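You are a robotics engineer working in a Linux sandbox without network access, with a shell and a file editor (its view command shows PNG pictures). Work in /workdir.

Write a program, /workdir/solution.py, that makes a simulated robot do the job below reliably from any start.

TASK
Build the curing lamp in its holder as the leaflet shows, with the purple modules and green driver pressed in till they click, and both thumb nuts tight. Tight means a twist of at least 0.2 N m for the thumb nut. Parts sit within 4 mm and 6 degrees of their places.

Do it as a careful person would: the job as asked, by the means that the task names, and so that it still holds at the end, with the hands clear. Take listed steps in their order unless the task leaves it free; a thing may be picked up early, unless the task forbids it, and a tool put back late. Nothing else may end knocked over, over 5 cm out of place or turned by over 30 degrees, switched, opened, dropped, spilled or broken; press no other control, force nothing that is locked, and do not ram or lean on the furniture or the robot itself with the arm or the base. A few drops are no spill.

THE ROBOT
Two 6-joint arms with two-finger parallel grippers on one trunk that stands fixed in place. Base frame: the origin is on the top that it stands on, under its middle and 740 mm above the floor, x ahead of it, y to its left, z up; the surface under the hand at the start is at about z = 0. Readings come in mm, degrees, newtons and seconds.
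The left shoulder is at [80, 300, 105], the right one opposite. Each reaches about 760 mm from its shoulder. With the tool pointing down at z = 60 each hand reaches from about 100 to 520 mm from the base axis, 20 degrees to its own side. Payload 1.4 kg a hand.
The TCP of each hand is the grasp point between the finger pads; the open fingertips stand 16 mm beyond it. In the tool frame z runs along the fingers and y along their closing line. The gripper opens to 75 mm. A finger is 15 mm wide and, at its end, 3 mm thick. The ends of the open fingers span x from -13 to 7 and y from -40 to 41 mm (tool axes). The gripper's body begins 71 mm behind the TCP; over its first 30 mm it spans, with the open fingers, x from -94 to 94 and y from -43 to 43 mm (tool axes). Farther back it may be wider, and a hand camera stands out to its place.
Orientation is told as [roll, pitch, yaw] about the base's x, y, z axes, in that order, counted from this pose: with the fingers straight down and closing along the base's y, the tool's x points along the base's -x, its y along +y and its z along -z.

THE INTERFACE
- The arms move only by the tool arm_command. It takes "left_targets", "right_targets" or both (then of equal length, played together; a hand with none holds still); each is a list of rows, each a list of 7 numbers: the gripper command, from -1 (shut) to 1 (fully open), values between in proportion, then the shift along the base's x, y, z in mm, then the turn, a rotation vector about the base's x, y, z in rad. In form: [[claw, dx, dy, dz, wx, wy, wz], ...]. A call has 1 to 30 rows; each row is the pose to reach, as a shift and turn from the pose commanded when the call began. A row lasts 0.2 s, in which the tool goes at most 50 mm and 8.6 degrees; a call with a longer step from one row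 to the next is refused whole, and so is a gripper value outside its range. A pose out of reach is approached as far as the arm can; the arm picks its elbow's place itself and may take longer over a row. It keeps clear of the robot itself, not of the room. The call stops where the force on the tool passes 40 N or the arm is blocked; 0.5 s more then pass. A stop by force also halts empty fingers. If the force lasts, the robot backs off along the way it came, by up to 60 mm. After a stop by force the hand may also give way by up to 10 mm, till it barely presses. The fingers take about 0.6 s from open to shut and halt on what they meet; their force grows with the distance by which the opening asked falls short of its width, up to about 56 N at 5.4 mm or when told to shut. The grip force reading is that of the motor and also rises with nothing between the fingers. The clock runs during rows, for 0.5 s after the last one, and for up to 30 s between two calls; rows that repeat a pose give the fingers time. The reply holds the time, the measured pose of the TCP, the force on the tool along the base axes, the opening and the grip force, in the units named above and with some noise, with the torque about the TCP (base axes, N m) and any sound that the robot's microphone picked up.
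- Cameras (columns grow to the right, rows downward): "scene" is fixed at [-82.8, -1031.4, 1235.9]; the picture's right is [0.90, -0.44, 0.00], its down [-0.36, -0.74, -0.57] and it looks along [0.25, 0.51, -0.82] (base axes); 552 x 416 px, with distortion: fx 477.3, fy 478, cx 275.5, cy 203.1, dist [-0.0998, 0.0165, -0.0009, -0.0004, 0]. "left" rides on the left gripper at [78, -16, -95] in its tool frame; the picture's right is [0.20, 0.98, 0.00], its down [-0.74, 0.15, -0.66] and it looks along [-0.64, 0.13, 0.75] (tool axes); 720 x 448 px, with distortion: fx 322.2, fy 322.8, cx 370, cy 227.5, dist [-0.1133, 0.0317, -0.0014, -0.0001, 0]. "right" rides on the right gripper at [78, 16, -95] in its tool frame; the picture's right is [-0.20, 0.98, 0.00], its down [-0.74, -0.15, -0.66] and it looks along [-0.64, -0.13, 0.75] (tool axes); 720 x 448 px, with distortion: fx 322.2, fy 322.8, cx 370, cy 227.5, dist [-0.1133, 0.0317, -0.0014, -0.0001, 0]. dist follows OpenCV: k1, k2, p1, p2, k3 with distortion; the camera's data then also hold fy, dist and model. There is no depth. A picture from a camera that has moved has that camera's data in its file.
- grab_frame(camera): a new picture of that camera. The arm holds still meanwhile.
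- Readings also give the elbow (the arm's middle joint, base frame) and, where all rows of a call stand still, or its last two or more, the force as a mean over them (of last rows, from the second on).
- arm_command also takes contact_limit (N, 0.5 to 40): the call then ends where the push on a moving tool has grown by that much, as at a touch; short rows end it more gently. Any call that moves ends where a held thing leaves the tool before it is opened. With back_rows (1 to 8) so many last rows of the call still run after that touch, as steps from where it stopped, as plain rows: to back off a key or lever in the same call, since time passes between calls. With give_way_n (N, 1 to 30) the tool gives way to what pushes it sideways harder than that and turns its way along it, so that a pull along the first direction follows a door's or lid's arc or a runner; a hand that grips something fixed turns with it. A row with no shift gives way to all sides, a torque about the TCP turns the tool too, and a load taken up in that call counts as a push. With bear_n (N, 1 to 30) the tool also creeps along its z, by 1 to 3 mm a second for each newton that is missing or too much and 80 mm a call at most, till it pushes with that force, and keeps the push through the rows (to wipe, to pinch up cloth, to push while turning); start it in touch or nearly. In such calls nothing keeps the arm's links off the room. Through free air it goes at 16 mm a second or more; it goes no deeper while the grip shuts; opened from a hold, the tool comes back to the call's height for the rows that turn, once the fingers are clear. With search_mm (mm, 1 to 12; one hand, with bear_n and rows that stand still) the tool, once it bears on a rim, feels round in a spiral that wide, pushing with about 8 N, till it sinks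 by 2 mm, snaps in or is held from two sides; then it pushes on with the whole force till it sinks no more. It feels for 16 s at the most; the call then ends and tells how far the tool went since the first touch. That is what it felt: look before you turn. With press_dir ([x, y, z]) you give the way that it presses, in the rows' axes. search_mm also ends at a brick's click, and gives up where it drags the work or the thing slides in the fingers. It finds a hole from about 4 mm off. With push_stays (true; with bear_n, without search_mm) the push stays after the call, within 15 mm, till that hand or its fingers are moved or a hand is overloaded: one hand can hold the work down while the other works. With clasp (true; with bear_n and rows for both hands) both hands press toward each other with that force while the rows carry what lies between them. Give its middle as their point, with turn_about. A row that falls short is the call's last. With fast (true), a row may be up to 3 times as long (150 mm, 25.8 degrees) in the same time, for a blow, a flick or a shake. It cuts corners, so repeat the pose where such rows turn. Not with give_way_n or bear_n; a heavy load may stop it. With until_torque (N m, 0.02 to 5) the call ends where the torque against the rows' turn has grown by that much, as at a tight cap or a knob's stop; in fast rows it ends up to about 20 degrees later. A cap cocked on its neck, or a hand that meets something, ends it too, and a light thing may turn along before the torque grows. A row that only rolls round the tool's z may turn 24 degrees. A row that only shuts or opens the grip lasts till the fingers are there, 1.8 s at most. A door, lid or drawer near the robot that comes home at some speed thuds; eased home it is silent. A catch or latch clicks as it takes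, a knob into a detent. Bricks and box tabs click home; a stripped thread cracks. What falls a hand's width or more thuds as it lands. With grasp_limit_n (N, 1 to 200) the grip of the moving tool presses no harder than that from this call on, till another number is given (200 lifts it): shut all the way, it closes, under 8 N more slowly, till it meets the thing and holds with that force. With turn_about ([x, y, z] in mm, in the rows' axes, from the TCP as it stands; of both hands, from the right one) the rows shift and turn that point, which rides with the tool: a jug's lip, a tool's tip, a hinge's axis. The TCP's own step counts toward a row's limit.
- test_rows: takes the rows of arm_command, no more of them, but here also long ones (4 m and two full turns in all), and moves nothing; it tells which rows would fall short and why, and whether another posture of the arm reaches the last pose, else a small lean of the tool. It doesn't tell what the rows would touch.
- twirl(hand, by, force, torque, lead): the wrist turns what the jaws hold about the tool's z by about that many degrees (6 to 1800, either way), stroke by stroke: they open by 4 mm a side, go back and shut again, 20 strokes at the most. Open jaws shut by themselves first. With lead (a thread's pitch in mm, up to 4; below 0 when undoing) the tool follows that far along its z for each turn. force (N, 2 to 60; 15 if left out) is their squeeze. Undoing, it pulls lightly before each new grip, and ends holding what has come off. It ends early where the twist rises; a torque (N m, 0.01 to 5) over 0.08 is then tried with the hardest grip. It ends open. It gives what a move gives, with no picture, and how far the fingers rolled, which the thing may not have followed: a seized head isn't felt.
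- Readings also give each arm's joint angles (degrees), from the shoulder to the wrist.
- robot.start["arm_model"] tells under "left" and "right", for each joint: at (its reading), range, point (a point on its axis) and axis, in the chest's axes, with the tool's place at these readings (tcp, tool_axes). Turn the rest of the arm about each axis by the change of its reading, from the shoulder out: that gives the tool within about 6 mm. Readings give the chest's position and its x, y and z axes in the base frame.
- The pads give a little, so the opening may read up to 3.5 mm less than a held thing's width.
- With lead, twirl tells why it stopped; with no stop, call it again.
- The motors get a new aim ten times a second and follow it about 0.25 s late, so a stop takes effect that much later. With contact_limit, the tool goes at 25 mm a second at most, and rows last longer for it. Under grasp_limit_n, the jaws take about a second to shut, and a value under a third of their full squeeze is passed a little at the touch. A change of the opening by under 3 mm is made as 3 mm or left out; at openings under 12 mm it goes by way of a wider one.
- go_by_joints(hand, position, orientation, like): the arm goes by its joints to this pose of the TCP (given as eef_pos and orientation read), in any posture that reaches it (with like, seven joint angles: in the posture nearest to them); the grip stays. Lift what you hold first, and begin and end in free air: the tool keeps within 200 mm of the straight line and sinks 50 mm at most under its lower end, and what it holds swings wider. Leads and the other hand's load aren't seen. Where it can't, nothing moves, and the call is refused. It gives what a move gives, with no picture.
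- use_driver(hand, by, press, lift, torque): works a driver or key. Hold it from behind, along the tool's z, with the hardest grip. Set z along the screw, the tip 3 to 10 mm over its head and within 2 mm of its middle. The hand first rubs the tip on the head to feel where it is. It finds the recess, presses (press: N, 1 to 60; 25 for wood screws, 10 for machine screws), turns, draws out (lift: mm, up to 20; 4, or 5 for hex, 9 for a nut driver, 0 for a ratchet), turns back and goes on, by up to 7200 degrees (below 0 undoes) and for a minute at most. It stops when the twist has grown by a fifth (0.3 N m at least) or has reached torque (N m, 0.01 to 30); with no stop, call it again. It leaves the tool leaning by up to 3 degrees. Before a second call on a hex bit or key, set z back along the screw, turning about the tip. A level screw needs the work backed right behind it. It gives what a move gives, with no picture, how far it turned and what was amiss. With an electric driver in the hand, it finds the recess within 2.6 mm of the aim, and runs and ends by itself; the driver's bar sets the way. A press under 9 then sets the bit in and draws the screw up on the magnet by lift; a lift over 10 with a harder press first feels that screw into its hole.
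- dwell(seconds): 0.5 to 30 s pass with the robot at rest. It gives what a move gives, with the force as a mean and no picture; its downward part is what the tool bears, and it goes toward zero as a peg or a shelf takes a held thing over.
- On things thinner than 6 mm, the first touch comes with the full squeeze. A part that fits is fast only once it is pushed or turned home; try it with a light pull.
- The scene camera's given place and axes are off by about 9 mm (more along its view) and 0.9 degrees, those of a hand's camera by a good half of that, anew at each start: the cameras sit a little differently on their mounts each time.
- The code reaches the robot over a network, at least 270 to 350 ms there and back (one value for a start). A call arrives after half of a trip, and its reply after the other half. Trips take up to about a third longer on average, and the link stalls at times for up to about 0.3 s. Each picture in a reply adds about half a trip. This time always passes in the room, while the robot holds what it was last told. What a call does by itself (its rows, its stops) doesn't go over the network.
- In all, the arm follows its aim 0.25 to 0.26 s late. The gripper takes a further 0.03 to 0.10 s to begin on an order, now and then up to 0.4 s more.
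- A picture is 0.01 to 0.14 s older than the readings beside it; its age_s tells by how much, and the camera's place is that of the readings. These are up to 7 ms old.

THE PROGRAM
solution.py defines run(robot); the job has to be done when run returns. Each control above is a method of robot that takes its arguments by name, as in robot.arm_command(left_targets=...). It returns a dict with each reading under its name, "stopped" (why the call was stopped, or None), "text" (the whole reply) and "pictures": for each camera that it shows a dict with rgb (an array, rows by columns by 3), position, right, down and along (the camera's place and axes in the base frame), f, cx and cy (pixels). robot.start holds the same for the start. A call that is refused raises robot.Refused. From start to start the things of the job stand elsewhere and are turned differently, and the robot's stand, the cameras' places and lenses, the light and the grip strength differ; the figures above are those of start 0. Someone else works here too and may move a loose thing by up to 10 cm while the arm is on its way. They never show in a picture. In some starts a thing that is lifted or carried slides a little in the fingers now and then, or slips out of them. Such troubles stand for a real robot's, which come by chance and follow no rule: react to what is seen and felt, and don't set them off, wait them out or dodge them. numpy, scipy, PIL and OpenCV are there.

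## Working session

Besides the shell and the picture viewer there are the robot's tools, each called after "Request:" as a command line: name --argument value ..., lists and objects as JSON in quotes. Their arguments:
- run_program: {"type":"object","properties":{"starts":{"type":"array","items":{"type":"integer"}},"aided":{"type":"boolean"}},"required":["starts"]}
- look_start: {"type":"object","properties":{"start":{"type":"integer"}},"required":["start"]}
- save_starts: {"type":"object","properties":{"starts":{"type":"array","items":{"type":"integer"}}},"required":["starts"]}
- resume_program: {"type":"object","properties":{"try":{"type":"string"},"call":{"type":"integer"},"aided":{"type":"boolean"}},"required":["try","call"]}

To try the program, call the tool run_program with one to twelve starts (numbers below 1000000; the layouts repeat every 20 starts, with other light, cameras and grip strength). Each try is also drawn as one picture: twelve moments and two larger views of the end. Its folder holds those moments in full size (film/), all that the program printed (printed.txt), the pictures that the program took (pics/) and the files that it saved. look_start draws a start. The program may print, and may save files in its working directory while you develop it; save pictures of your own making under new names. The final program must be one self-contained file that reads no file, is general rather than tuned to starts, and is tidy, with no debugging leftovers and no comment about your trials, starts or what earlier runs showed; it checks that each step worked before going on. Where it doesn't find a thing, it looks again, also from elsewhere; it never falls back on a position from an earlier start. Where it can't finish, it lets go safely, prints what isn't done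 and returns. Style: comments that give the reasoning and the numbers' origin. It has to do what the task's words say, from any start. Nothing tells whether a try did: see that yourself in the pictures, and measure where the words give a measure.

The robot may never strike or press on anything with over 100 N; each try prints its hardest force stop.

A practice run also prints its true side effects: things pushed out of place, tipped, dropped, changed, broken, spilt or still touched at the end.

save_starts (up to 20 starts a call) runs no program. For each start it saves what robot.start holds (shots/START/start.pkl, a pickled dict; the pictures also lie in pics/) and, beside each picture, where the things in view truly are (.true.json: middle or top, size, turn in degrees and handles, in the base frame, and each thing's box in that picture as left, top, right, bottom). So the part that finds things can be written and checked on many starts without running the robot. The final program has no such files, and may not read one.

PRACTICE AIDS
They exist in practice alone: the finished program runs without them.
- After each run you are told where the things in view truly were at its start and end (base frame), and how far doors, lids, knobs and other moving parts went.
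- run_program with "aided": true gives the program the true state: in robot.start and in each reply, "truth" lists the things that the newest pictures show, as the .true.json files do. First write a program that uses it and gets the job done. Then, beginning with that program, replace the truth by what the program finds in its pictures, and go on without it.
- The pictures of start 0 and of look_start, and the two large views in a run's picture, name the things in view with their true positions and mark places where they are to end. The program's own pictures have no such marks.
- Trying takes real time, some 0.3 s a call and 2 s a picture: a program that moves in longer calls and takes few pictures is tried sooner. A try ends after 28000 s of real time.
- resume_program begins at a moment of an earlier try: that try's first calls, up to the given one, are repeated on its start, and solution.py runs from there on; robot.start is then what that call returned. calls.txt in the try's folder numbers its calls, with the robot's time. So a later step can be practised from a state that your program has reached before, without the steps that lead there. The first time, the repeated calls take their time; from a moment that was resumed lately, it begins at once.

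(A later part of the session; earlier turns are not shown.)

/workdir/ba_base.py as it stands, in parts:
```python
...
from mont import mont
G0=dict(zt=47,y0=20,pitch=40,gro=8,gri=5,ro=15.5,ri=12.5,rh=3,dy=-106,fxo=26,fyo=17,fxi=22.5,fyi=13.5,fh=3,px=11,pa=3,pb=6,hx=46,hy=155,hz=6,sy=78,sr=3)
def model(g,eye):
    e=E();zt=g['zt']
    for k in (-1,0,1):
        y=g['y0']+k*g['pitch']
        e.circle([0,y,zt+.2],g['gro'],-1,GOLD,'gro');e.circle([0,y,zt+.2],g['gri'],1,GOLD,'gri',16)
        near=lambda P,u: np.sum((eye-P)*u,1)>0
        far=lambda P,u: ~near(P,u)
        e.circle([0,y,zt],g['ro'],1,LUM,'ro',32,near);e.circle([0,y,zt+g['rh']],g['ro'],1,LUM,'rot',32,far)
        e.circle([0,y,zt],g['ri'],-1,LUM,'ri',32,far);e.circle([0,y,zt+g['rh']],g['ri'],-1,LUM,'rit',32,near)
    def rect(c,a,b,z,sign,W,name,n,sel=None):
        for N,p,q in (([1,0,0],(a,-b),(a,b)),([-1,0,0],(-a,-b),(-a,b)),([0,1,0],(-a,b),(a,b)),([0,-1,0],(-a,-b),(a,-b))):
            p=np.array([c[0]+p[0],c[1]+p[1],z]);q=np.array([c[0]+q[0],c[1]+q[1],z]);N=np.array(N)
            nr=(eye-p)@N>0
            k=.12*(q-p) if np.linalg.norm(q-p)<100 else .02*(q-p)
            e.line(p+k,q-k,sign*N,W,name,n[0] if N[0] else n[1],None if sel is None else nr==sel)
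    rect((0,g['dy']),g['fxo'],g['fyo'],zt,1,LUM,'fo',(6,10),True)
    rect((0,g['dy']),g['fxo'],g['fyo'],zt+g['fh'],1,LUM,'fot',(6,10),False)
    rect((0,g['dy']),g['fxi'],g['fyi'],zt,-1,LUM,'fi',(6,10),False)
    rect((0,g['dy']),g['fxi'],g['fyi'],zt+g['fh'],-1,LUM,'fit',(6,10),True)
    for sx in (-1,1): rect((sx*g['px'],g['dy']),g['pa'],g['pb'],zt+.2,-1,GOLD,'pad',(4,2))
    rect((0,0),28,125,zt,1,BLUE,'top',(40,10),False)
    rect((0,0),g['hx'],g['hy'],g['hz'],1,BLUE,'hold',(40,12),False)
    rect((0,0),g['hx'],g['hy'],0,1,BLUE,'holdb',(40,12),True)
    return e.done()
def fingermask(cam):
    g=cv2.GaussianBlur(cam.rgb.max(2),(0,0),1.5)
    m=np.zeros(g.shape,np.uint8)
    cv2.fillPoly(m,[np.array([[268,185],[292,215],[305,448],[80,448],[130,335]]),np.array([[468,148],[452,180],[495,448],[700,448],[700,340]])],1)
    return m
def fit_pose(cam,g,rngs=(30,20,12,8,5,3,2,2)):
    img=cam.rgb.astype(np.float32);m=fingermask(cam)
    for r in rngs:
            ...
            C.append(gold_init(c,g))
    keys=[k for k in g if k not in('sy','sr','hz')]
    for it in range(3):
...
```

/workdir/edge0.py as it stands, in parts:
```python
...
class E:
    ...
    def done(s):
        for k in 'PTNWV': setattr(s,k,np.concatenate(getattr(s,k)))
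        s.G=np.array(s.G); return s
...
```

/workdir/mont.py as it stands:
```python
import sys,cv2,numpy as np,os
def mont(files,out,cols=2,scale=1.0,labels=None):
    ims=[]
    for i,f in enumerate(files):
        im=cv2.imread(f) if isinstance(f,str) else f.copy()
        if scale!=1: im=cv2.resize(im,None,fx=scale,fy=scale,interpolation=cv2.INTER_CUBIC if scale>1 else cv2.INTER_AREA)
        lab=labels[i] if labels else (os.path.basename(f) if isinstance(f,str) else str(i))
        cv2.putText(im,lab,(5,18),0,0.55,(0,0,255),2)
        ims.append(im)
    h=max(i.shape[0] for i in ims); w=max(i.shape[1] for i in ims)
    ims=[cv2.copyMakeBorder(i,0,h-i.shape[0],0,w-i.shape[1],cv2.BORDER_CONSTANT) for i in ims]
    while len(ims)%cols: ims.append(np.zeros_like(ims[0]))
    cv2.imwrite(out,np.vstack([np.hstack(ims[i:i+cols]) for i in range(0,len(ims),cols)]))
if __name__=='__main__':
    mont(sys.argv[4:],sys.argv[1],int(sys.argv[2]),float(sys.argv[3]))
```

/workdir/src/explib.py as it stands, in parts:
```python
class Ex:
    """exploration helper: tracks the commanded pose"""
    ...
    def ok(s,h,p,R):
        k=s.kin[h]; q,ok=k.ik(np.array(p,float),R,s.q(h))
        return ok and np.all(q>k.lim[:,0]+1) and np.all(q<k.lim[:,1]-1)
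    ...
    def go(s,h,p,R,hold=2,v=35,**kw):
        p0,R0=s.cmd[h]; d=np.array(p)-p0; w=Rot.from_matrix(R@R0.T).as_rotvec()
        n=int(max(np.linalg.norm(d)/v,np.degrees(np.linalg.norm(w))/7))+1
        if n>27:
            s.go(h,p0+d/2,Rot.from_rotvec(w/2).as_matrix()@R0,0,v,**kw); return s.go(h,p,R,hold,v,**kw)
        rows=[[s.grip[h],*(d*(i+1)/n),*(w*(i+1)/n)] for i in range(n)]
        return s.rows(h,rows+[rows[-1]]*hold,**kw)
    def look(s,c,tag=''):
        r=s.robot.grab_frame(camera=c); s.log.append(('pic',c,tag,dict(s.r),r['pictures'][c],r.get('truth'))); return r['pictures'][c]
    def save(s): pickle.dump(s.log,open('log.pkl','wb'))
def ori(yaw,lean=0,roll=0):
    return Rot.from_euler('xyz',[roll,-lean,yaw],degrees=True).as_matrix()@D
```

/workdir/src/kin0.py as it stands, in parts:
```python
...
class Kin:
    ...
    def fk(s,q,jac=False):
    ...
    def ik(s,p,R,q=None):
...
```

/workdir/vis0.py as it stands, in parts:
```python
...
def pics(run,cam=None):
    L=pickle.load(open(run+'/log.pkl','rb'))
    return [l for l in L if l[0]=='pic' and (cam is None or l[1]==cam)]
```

View /workdir/v/a.png

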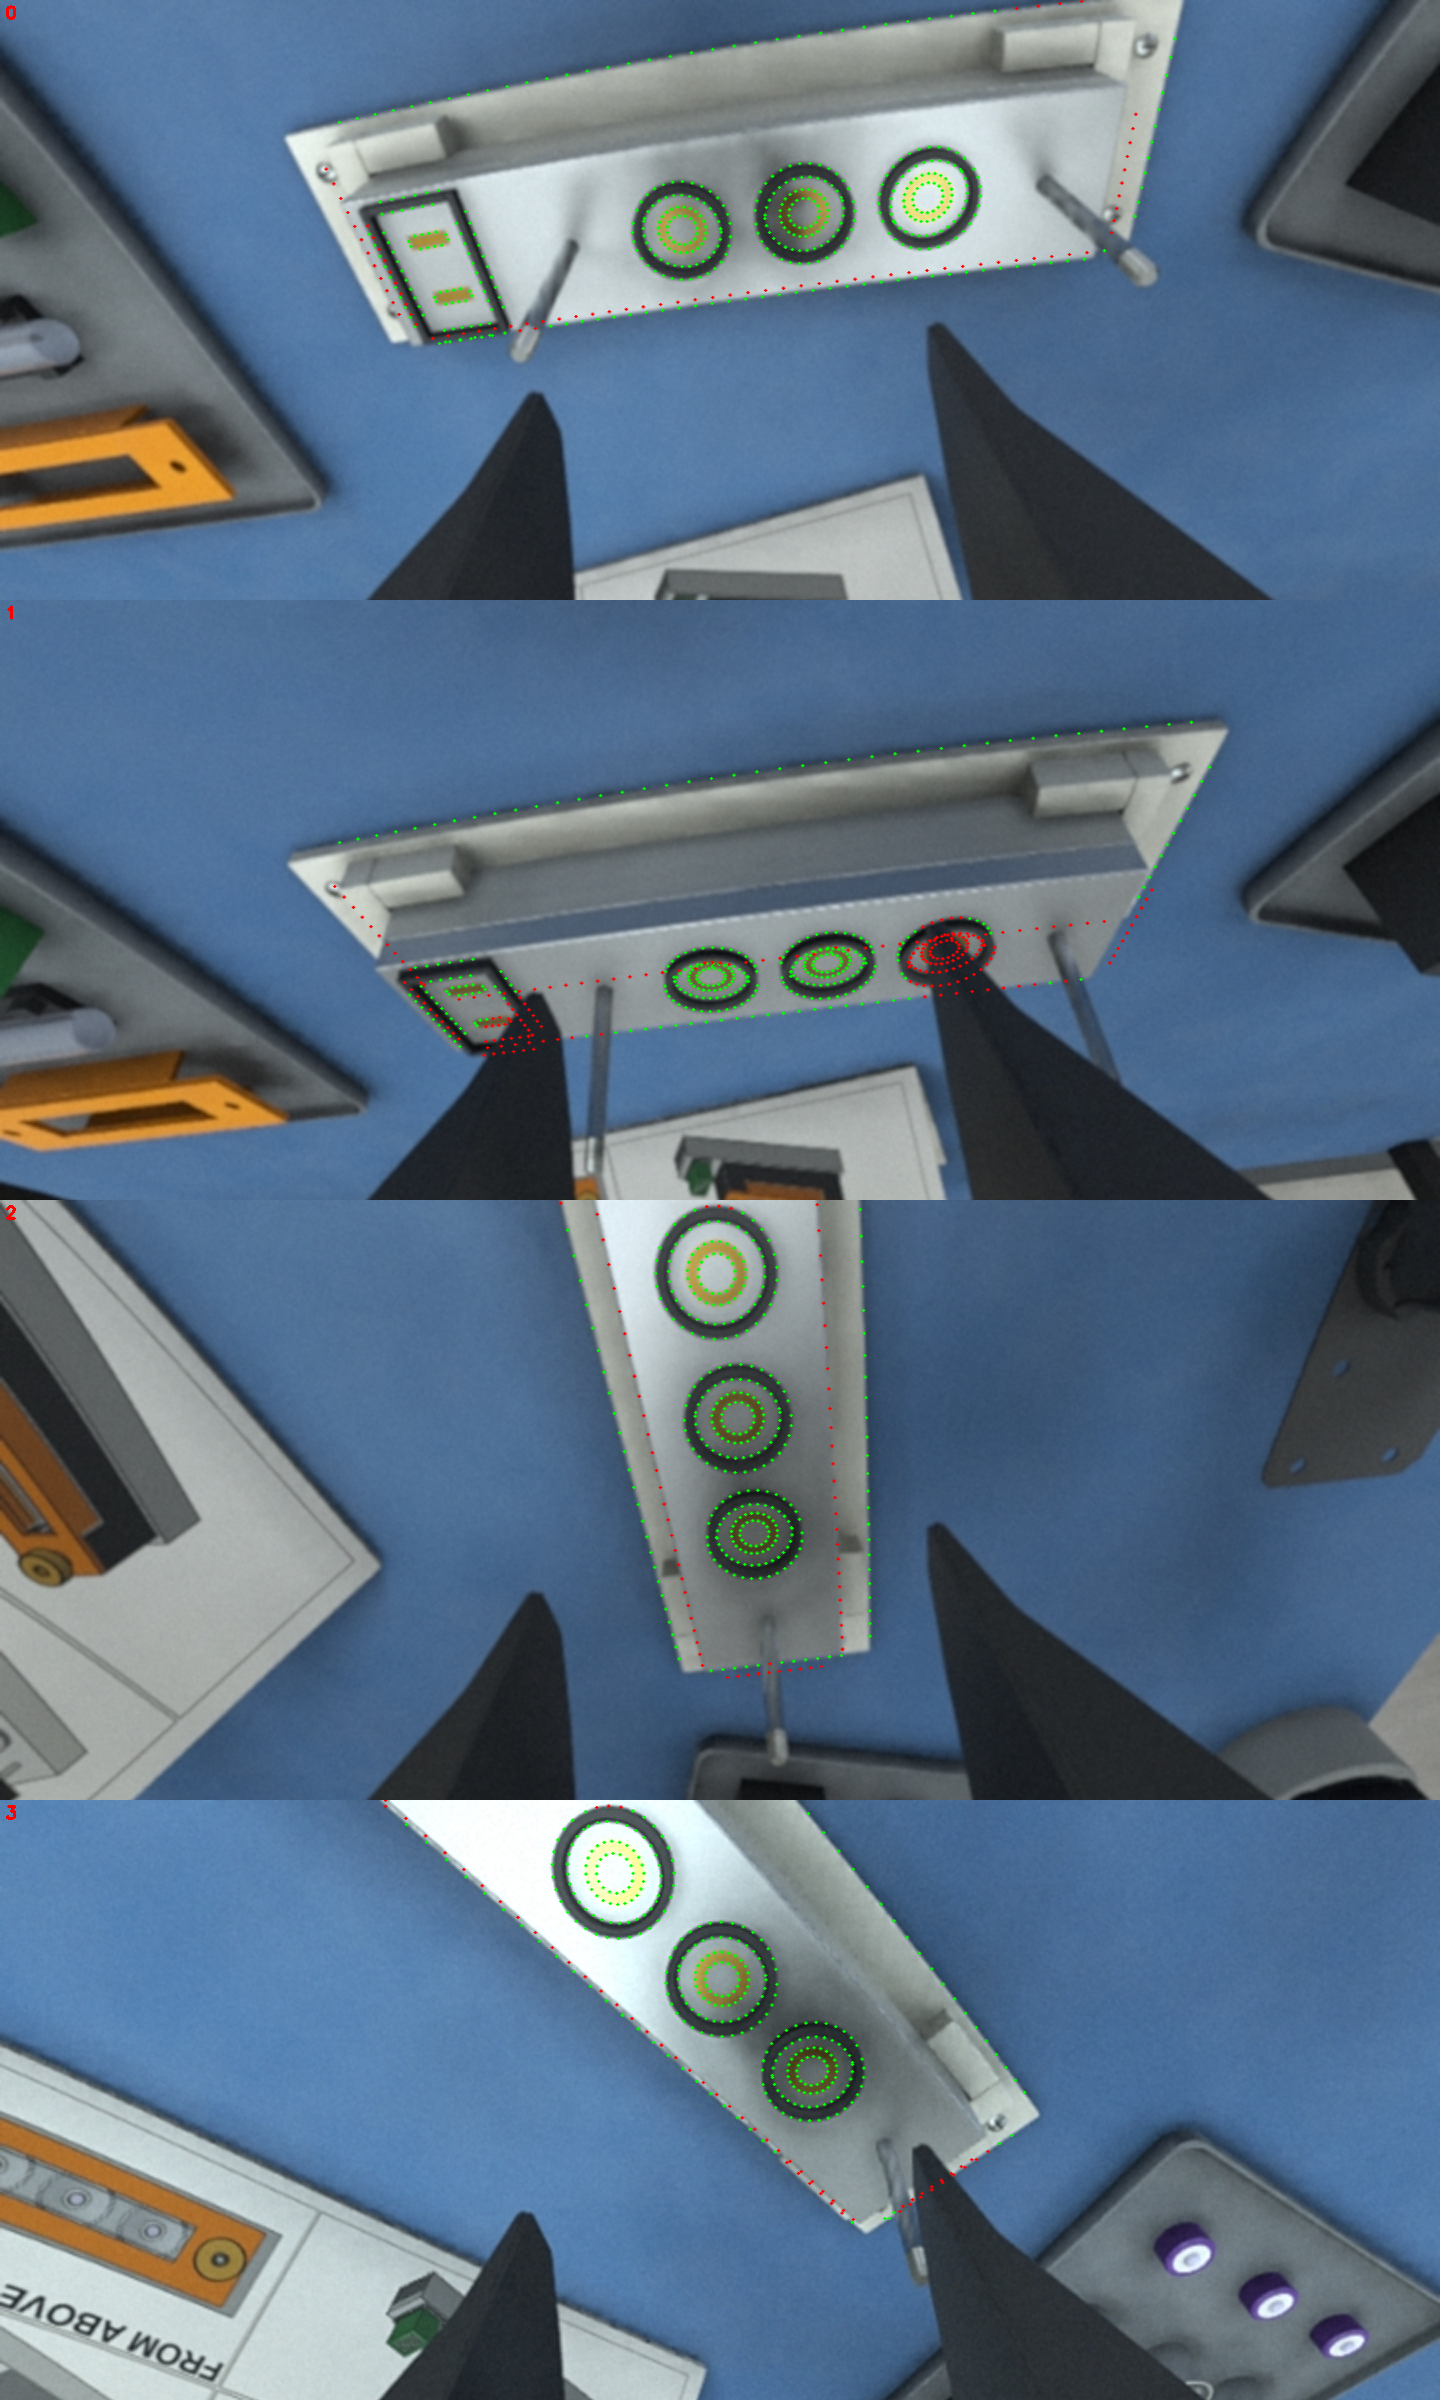

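```bash
cd /workdir; python3 - <<'EOF'
import re
s=open('ba_base.py').read()
s=s.replace("G0=dict(zt=47,y0=20,pitch=40,gro=8,gri=5,ro=15.5,ri=12.5,rh=3,dy=-106,fxo=26,fyo=17,fxi=22.5,fyi=13.5,fh=3,px=11,pa=3,pb=6,hx=46,hy=155,hz=6,sy=78,sr=3)",
"G0=dict(zt=45.7,y0=20,pitch=40,gro=7.8,gri=4.9,ro=15.85,ri=12.75,rh=3.75,dy=-105,fxo=25.7,fyo=16.5,fxi=23,fyi=14.1,fh=4.5,px=10.5,pa=2.4,pb=6.8,hx=45,hy=154.5,hz=6,sy=78,sr=3,tx=28,ty=124)")
s=s.replace("rect((0,0),28,125,zt","rect((0,0),g['tx'],g['ty'],zt").replace("('sy','sr','hz')","('sy','sr','pitch')")
s=s.replace("    return e.done()\ndef finger","""    e.done()
    # holder edges hidden behind the lamp's body
    k=(zt-e.P[:,2])/(eye[2]-e.P[:,2]);X=e.P+k[:,None]*(eye-e.P)
    e.V&=~((e.P[:,2]<10)&(np.abs(X[:,0])<30)&(np.abs(X[:,1])<127))
    for f in (.3,.6):
        X=e.P+f*k[:,None]*(eye-e.P);e.V&=~((e.P[:,2]<10)&(np.abs(X[:,0])<30)&(np.abs(X[:,1])<127))
    return e
def finger""")
open('ba_base.py','w').write(s)
EOF
python3 ba_base.py | grep zt
cat > kcal0.py <<'EOF'
from vis0 import *
from kin0 import Kin,D
from scipy.optimize import least_squares
g,data=pickle.load(open('ba1.pkl','rb'))
for run in ('runs/004_start0','runs/004_start3'):
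    L=pickle.load(open(run+'/log.pkl','rb'))
    k=Kin(L[0][1]['arm_model']['right'],np.array([0,0,105.]))
    dd=[d for d in data if d[0]==run and d[6]>300]
    Q=[];T=[]
    for d in dd:
        r=d[1];q=np.array(r['right_joint angles'])[k.idx]
        pm=np.array(r['right_eef_pos']);Rm=Rot.from_euler('xyz',r['right_orientation'],degrees=True).as_matrix()@D
        q,_=k.ik(pm,Rm,q);Q.append(q)
        T.append((Rm.T@(d[2]+[310,-300,0]-pm),Rm.T@d[3]))
    pc=np.mean([t[0] for t in T],0);Rc=Rot.from_matrix([t[1] for t in T]).mean().as_matrix()
    print('nominal cam in tool',pc,np.std([t[0] for t in T],0))
    def res(x,raw=False):
        o=[]
        for q,d in zip(Q,dd):
            p,R=k.fk(q+x[:6])
            cp=p+R@(pc+x[6:9]);cR=R@Rot.from_rotvec(np.radians(x[9:12])).as_matrix()@Rc
            P=(d[4]*(1+x[15]/100)+[310,-300,0]+x[12:15])
            dr=Rot.from_matrix(cR@d[5].T).as_rotvec()
            # compare at a point 150 mm along the view, where the picture pins the pose best
            o.append(np.r_[cp+150*cR[:,2]-P-150*d[5][:,2],np.degrees(dr)*(1 if raw else 2)])
        if raw: return np.array(o)
        return np.r_[np.ravel(o),x[:6]*.1,x[6:9]*.05,x[9:12]*.3,x[12:15]*[3,3,.5],x[15]*.3]
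    x=least_squares(res,np.zeros(16),loss='soft_l1').x
    print(run,'dq',x[:6],'cam',x[6:12],'base',x[12:15],'scale',x[15])
    print(res(x,True));print(res(x,True).std(0))
EOF
python3 kcal0.py
```

```text
{'zt': 45.43, 'y0': 20.71, 'pitch': 40.0, 'gro': 7.8, 'gri': 4.9, 'ro': 15.85, 'ri': 12.76, 'rh': 3.72, 'dy': -104.42, 'fxo': 25.65, 'fyo': 16.44, 'fxi': 22.99, 'fyi': 14.22, 'fh': 4.66, 'px': 10.5, 'pa': 2.34, 'pb': 6.81, 'hx': 45.22, 'hy': 155.55, 'hz': 5.24, 'sy': 78.0, 'sr': 3.0, 'tx': 27.78, 'ty': 124.73}
{'zt': 45.5, 'y0': 20.7, 'pitch': 40.0, 'gro': 7.79, 'gri': 4.91, 'ro': 15.85, 'ri': 12.76, 'rh': 3.74, 'dy': -104.46, 'fxo': 25.66, 'fyo': 16.49, 'fxi': 22.97, 'fyi': 14.15, 'fh': 4.56, 'px': 10.5, 'pa': 2.33, 'pb': 6.85, 'hx': 45.24, 'hy': 155.76, 'hz': 5.1, 'sy': 78.0, 'sr': 3.0, 'tx': 27.75, 'ty': 124.69}
{'zt': 45.49, 'y0': 20.71, 'pitch': 40.0, 'gro': 7.79, 'gri': 4.91, 'ro': 15.85, 'ri': 12.76, 'rh': 3.75, 'dy': -104.44, 'fxo': 25.65, 'fyo': 16.48, 'fxi': 22.97, 'fyi': 14.15, 'fh': 4.58, 'px': 10.5, 'pa': 2.33, 'pb': 6.85, 'hx': 45.24, 'hy': 155.79, 'hz': 5.08, 'sy': 78.0, 'sr': 3.0, 'tx': 27.75, 'ty': 124.68}
nominal cam in tool [ 78.09  16.77 -95.65] [0.45 0.42 0.16]
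runs/004_start0 dq [-0.44 -0.32  1.88 -1.08 -0.51 -3.85] cam [-7.24 -1.22 -0.96 -0.06 -0.03 -0.39] base [-2.66  0.04 -0.63] scale 1.4466673364095066
[[-0.42 -1.05 -0.03 -0.01 -0.22 -0.13]
 [ 0.12 -0.77 -0.4  -0.01  0.1  -0.12]
 [-0.18  0.06  0.14  0.11 -0.01  0.1 ]
 [-2.45 -0.23  0.47 -0.   -1.34 -0.04]
 [-0.16  1.06 -0.27 -0.19  0.16  0.22]
 [ 0.15  0.71  0.13 -0.07 -0.07  0.14]
 [ 0.29 -0.3  -0.07 -0.05 -0.13 -0.13]
 [ 0.28 -0.08 -0.09 -0.2  -0.15 -0.11]
 [-0.46  0.66 -0.34 -0.02 -0.07  0.2 ]
 [-0.53 -0.63 -0.07 -0.01 -0.14 -0.21]
 [-0.28 -0.6  -0.28 -0.1   0.09 -0.16]
 [-0.15 -0.78 -0.44 -0.07 -0.07 -0.23]
 [-0.07  0.35 -0.48  0.03  0.05  0.11]
 [-0.06 -0.64 -0.52  0.07  0.16 -0.1 ]
 [-0.22  0.6  -0.42 -0.03 -0.22  0.29]
 [ 0.71  0.24 -0.15 -0.02 -0.27  0.22]
 [ 0.1   0.25  1.09 -0.06  0.14  0.04]
 [-0.25  0.01  0.99  0.06  0.25 -0.08]
 [-0.76  0.53  1.22  0.34  0.1   0.06]
 [-0.59 -0.22  1.15  0.    0.16 -0.22]
 [ 0.77  0.78 -0.38  0.22 -0.09  0.12]
 [-0.46  0.38 -0.15  0.26  0.07  0.17]]
[0.62 0.58 0.55 0.13 0.31 0.16]
nominal cam in tool [ 77.22  16.1  -95.51] [0.35 0.41 0.21]
runs/004_start3 dq [-0.32 -0.79  1.38 -1.27  1.49  2.03] cam [-3.44  2.6   2.89 -0.62 -0.38  0.04] base [0.55 0.97 1.65] scale 0.708197481471065
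[[-0.55 -0.6   0.34 -0.04 -0.19 -0.14]
 [-0.09 -1.12  0.56  0.01  0.07 -0.05]
 [ 0.84 -0.18  0.63  0.1   0.08  0.08]
 [-1.49  0.08  1.02 -0.11 -0.02  0.  ]
 [-0.12  0.24  0.79  0.1   0.03  0.24]
 [ 0.89  0.12  0.68  0.04  0.31  0.16]
 [ 1.21 -0.95 -0.25  0.12  0.4  -0.14]
 [ 0.28  0.1  -0.39 -0.04  0.47 -0.17]
 [ 0.15  0.6   0.26  0.22 -0.04  0.18]
 [-0.36 -0.59  0.29 -0.08 -0.08 -0.11]
 [-0.27  0.12  0.   -0.31  0.22 -0.24]
 [-0.66  0.26 -0.16 -0.44 -0.02 -0.17]
 [-0.03  0.78 -0.47 -0.25 -0.01  0.1 ]
 [ 0.1  -0.29 -0.21 -0.34  0.21 -0.19]
 [-0.33  0.92  0.23 -0.05 -0.2   0.24]
 [ 0.45  1.28 -0.65 -0.18  0.05  0.15]
 [ 0.18  0.89 -0.78 -0.26  0.14 -0.1 ]
 [ 0.26  0.88 -0.78 -0.27  0.28 -0.17]
 [ 0.94  0.61 -0.28  0.11  0.23  0.  ]
 [-0.17  0.95 -0.81 -0.25  0.28 -0.2 ]
 [ 1.65  0.45 -0.2   0.32  0.03  0.15]
 [ 1.19 -0.97  0.75  0.3   0.29  0.05]]
[0.71 0.68 0.55 0.21 0.18 0.15]
```

```bash
cd /workdir; python3 -c "
import json
T={}
for c in ('scene','left','right'):
    for x in json.load(open(f'shots/18/pics/000_{c}.true.json'))['things']: T[(x['name'],tuple(x['centre']))]=x
for k,x in T.items(): print(k,x['yaw'])
"
cat > src/e2.py <<'EOF'
def run(robot):
    e=Ex(robot)
    def view(h,p,yaw,lean,tag):
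        p=np.array(p,float)
        if not e.ok(h,p,ori(yaw,lean)): print('skip',p,yaw,lean); return
        e.go(h,p,ori(yaw,lean)); e.look(h,tag)
    def at(h,c,z,yaw,lean,tag,ahead=0):
        u=np.array([np.cos(np.radians(yaw)),np.sin(np.radians(yaw))])
        view(h,[*(np.array(c)+ahead*u),z],yaw,lean,tag)
    h='left'
    e.go(h,[340,300,140],ori(0,0))
    view(h,[300,330,160],0,0,'trayL')
    for g in (1,0.6,0.2,-0.2,-0.6,-1):
        e.grip[h]=g; e.go(h,[400,420,150],ori(0,10),hold=5); e.look(h,'grip')
    e.grip[h]=1
    e.go(h,[330,370,140],ori(0,0))
    hs=(361,366)
    for yaw,lean,ah in ((0,0,30),(40,0,30),(80,0,0),(80,0,70),(80,0,-50),(40,0,0),(0,0,0),(-45,0,30),(-95,0,60),(-95,0,-40),(-45,0,0)):
        at(h,hs,100,yaw,lean,'housing',ah)
    at(h,(300,377),100,-10,0,'refl',0)
    for yaw,lean,ah in ((-10,0,20),(-10,25,-10),(30,0,20),(75,0,20),(30,0,20),(-10,0,10)):
        at(h,(283,379),88 if lean==0 else 75,yaw,lean,'refl',ah)
    at(h,(283,379),65,-10,0,'refl',0)
    for yaw,lean,ah,z in ((-10,0,0,60),(-10,0,0,40),(-10,20,0,50),(20,0,0,55),(60,0,0,60),(20,0,10,70)):
        at(h,(217,391),z,yaw,lean,'mod',ah)
    e.go(h,[260,340,150],ori(0,0))
    for p,yaw,lean in (([300,200,150],-45,0),([310,130,150],-80,5),([330,120,150],-45,5),([310,60,150],-80,5),([340,80,150],-30,10),([300,170,160],-60,5),([300,300,160],0,0)):
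        view(h,p,yaw,lean,'base')
    h='right'
    e.go(h,[340,-300,140],ori(0,0))
    view(h,[320,-280,150],0,0,'trayR')
    hd=(387,-255)
    for yaw,lean,ah in ((10,0,30),(50,0,30),(100,0,0),(100,0,70),(100,0,-50),(50,0,0),(10,0,0),(-35,0,30),(-80,0,60),(-80,0,-40),(-35,0,0)):
        at(h,hd,75,yaw,lean,'hood',ah)
    for yaw,lean,ah in ((10,0,20),(10,20,0),(55,0,20),(100,0,0),(100,0,50),(50,0,0),(-30,0,0),(-80,0,0),(-30,0,0)):
        at(h,(318,-268),75,yaw,lean,'lens',ah)
    for yaw,lean,ah in ((10,0,10),(10,20,-10),(55,0,10),(100,0,10),(50,0,0),(-30,0,10),(-80,0,10),(-30,0,0)):
        at(h,(238,-208),80,yaw,lean,'driver',ah)
    e.go(h,[250,-288,90],ori(0,0))
    for yaw,lean,ah,z in ((10,0,0,60),(10,0,0,45),(10,20,0,55),(-30,0,10,65),(10,0,20,70)):
        at(h,(264,-357),z,yaw,lean,'nut',ah)
    e.go(h,[280,-300,160],ori(0,0))
    for p,yaw,lean in (([300,-120,150],45,0),([310,-60,150],80,5),([330,-40,150],45,8),([310,20,150],80,12),([340,0,150],30,14),([300,-90,160],60,5),([300,-300,160],0,0)):
        view(h,p,yaw,lean,'base')
    for g in (1,0.6,0.2,-0.2,-0.6,-1):
        e.grip[h]=g; e.go(h,[380,-480,150],ori(-30,10),hold=5); e.look(h,'grip')
    e.save()
EOF
cat src/kin0.py src/explib.py src/e2.py > solution.py
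```

```text
('reflector', (300.0, 447.0, 18.0)) -100.0
('reflector', (288.0, 378.0, 18.0)) -100.0
('reflector', (276.0, 309.0, 18.0)) -100.0
('lamp housing', (361.0, 366.0, 32.0)) -100.0
('rod lens', (318.0, -268.0, 22.0)) 11.0
('glare hood', (387.0, -255.0, 16.0)) -79.0
('light module', (234.0, 458.0, 11.0)) -100.0
('light module', (222.0, 389.0, 11.0)) -100.0
('light module', (210.0, 320.0, 11.0)) -100.0
('thumb nut', (250.0, -286.0, 12.0)) -79.0
('thumb nut', (263.0, -355.0, 12.0)) -79.0
('driver block', (240.0, -206.0, 22.0)) -79.0
('lens cradle', (318.0, -268.0, 12.0)) -79.0
('kitting tray', (323.0, -267.0, 7.0)) -79.0
('kitting tray', (296.0, 377.0, 7.0)) -100.0
('finned lamp base', (310.0, 50.0, 60.0)) -90.0
```

Request:
run_program --starts '[18]' --aided true

```text
start 18: the program ran to its end; ended at 259 s after 178 calls; force stops 0; side effects: none; picture: runs/005_start18/film.png
truly, at the start (base frame, mm): reflector middle [300.0, 447.0, 18.0], turned -100.0 degrees; reflector middle [288.0, 378.0, 18.0], turned -100.0 degrees; reflector middle [276.0, 309.0, 18.0], turned -100.0 degrees; lamp housing middle [361.0, 366.0, 32.0], turned -100.0 degrees; rod lens middle [318.0, -268.0, 22.0], turned 11.0 degrees; glare hood middle [387.0, -255.0, 16.0], turned -79.0 degrees; light module middle [234.0, 458.0, 11.0], turned -100.0 degrees; light module middle [222.0, 389.0, 11.0], turned -100.0 degrees; light module middle [210.0, 320.0, 11.0], turned -100.0 degrees; thumb nut middle [250.0, -286.0, 12.0], turned -79.0 degrees; thumb nut middle [263.0, -355.0, 12.0], turned -79.0 degrees; driver block middle [240.0, -206.0, 22.0], turned -79.0 degrees; lens cradle middle [318.0, -268.0, 12.0], turned -79.0 degrees; kitting tray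 middle [323.0, -267.0, 7.0], turned -79.0 degrees; kitting tray middle [296.0, 377.0, 7.0], turned -100.0 degrees; finned lamp base middle [310.0, 50.0, 60.0], turned -90.0 degrees
truly, at the end (base frame, mm): reflector middle [300.0, 447.0, 18.0], turned -100.0 degrees; reflector middle [288.0, 378.0, 18.0], turned -100.0 degrees; reflector middle [276.0, 309.0, 18.0], turned -100.0 degrees; lamp housing middle [361.0, 366.0, 32.0], turned -100.0 degrees; rod lens middle [318.0, -268.0, 22.0], turned 11.0 degrees; glare hood middle [387.0, -255.0, 16.0], turned -79.0 degrees; light module middle [234.0, 458.0, 11.0], turned -100.0 degrees; light module middle [222.0, 389.0, 11.0], turned -100.0 degrees; light module middle [210.0, 320.0, 11.0], turned -100.0 degrees; thumb nut middle [250.0, -286.0, 12.0], turned -79.0 degrees; thumb nut middle [263.0, -355.0, 12.0], turned -79.0 degrees; driver block middle [240.0, -206.0, 22.0], turned -79.0 degrees; kitting tray middle [296.0, 377.0, 7.0], turned -100.0 degrees; lens cradle middle [318.0, -268.0, 12.0], turned -79.0 degrees; kitting tray middle [323.0, -267.0, 7.0], turned -79.0 degrees; finned lamp base middle [310.0, 50.0, 60.0], turned -90.0 degrees
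```

```bash
cd /workdir; cat > show.py <<'EOF'
import sys
from vis0 import *
from mont import mont
run,tag,out=sys.argv[1:4]
cols=int(sys.argv[4]) if len(sys.argv)>4 else 2
P=pics(run)
sel=[(i,l) for i,l in enumerate(P) if l[2] in tag.split(',')]
if len(sys.argv)>5: sel=[sel[int(k)] for k in sys.argv[5].split(',')]
gam=float(sys.argv[6]) if len(sys.argv)>6 else 1
mont([(255*(l[4]['rgb'][:,:,::-1]/255.)**gam).astype(np.uint8) for i,l in sel],out,cols,labels=[f'{i} {l[2]}' for i,l in sel])
EOF
ls runs; python3 show.py runs/005_start18 housing v/a.png 2 0,1,2,3,4,6,7,8 0.6
```

```text
002_start1
003_start0
004_start0
004_start3
005_start18
```

View /workdir/v/a.png

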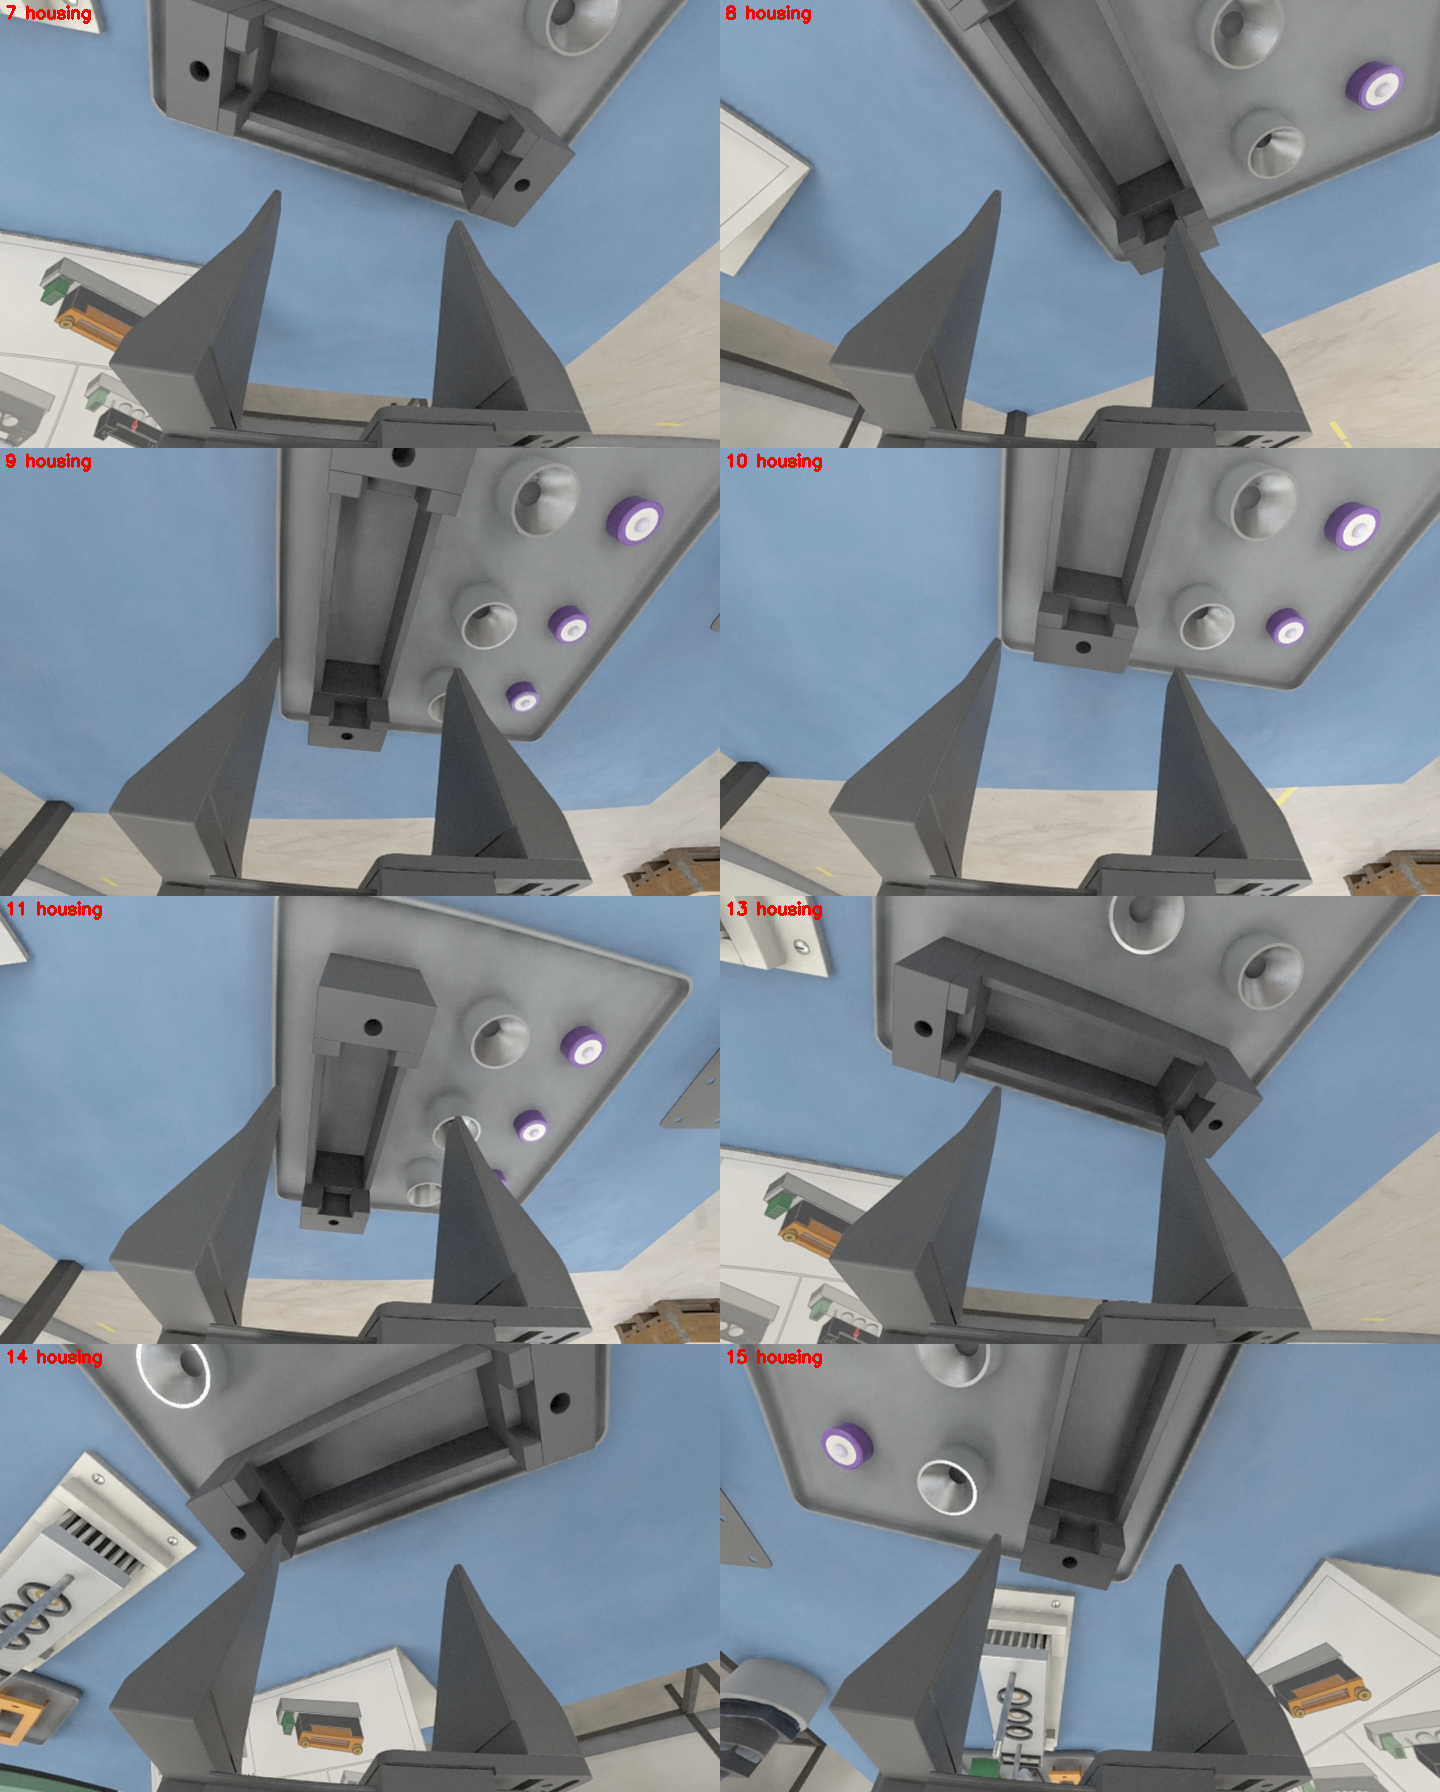

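```bash
cd /workdir; python3 show.py runs/005_start18 hood,lens v/a.png 2 0,2,3,4,11,12,13,14 1; python3 show.py runs/005_start18 refl,mod,driver,nut v/b.png 2 2,7,9,10,15,16,23,24 1
```

```text
(no output)
```

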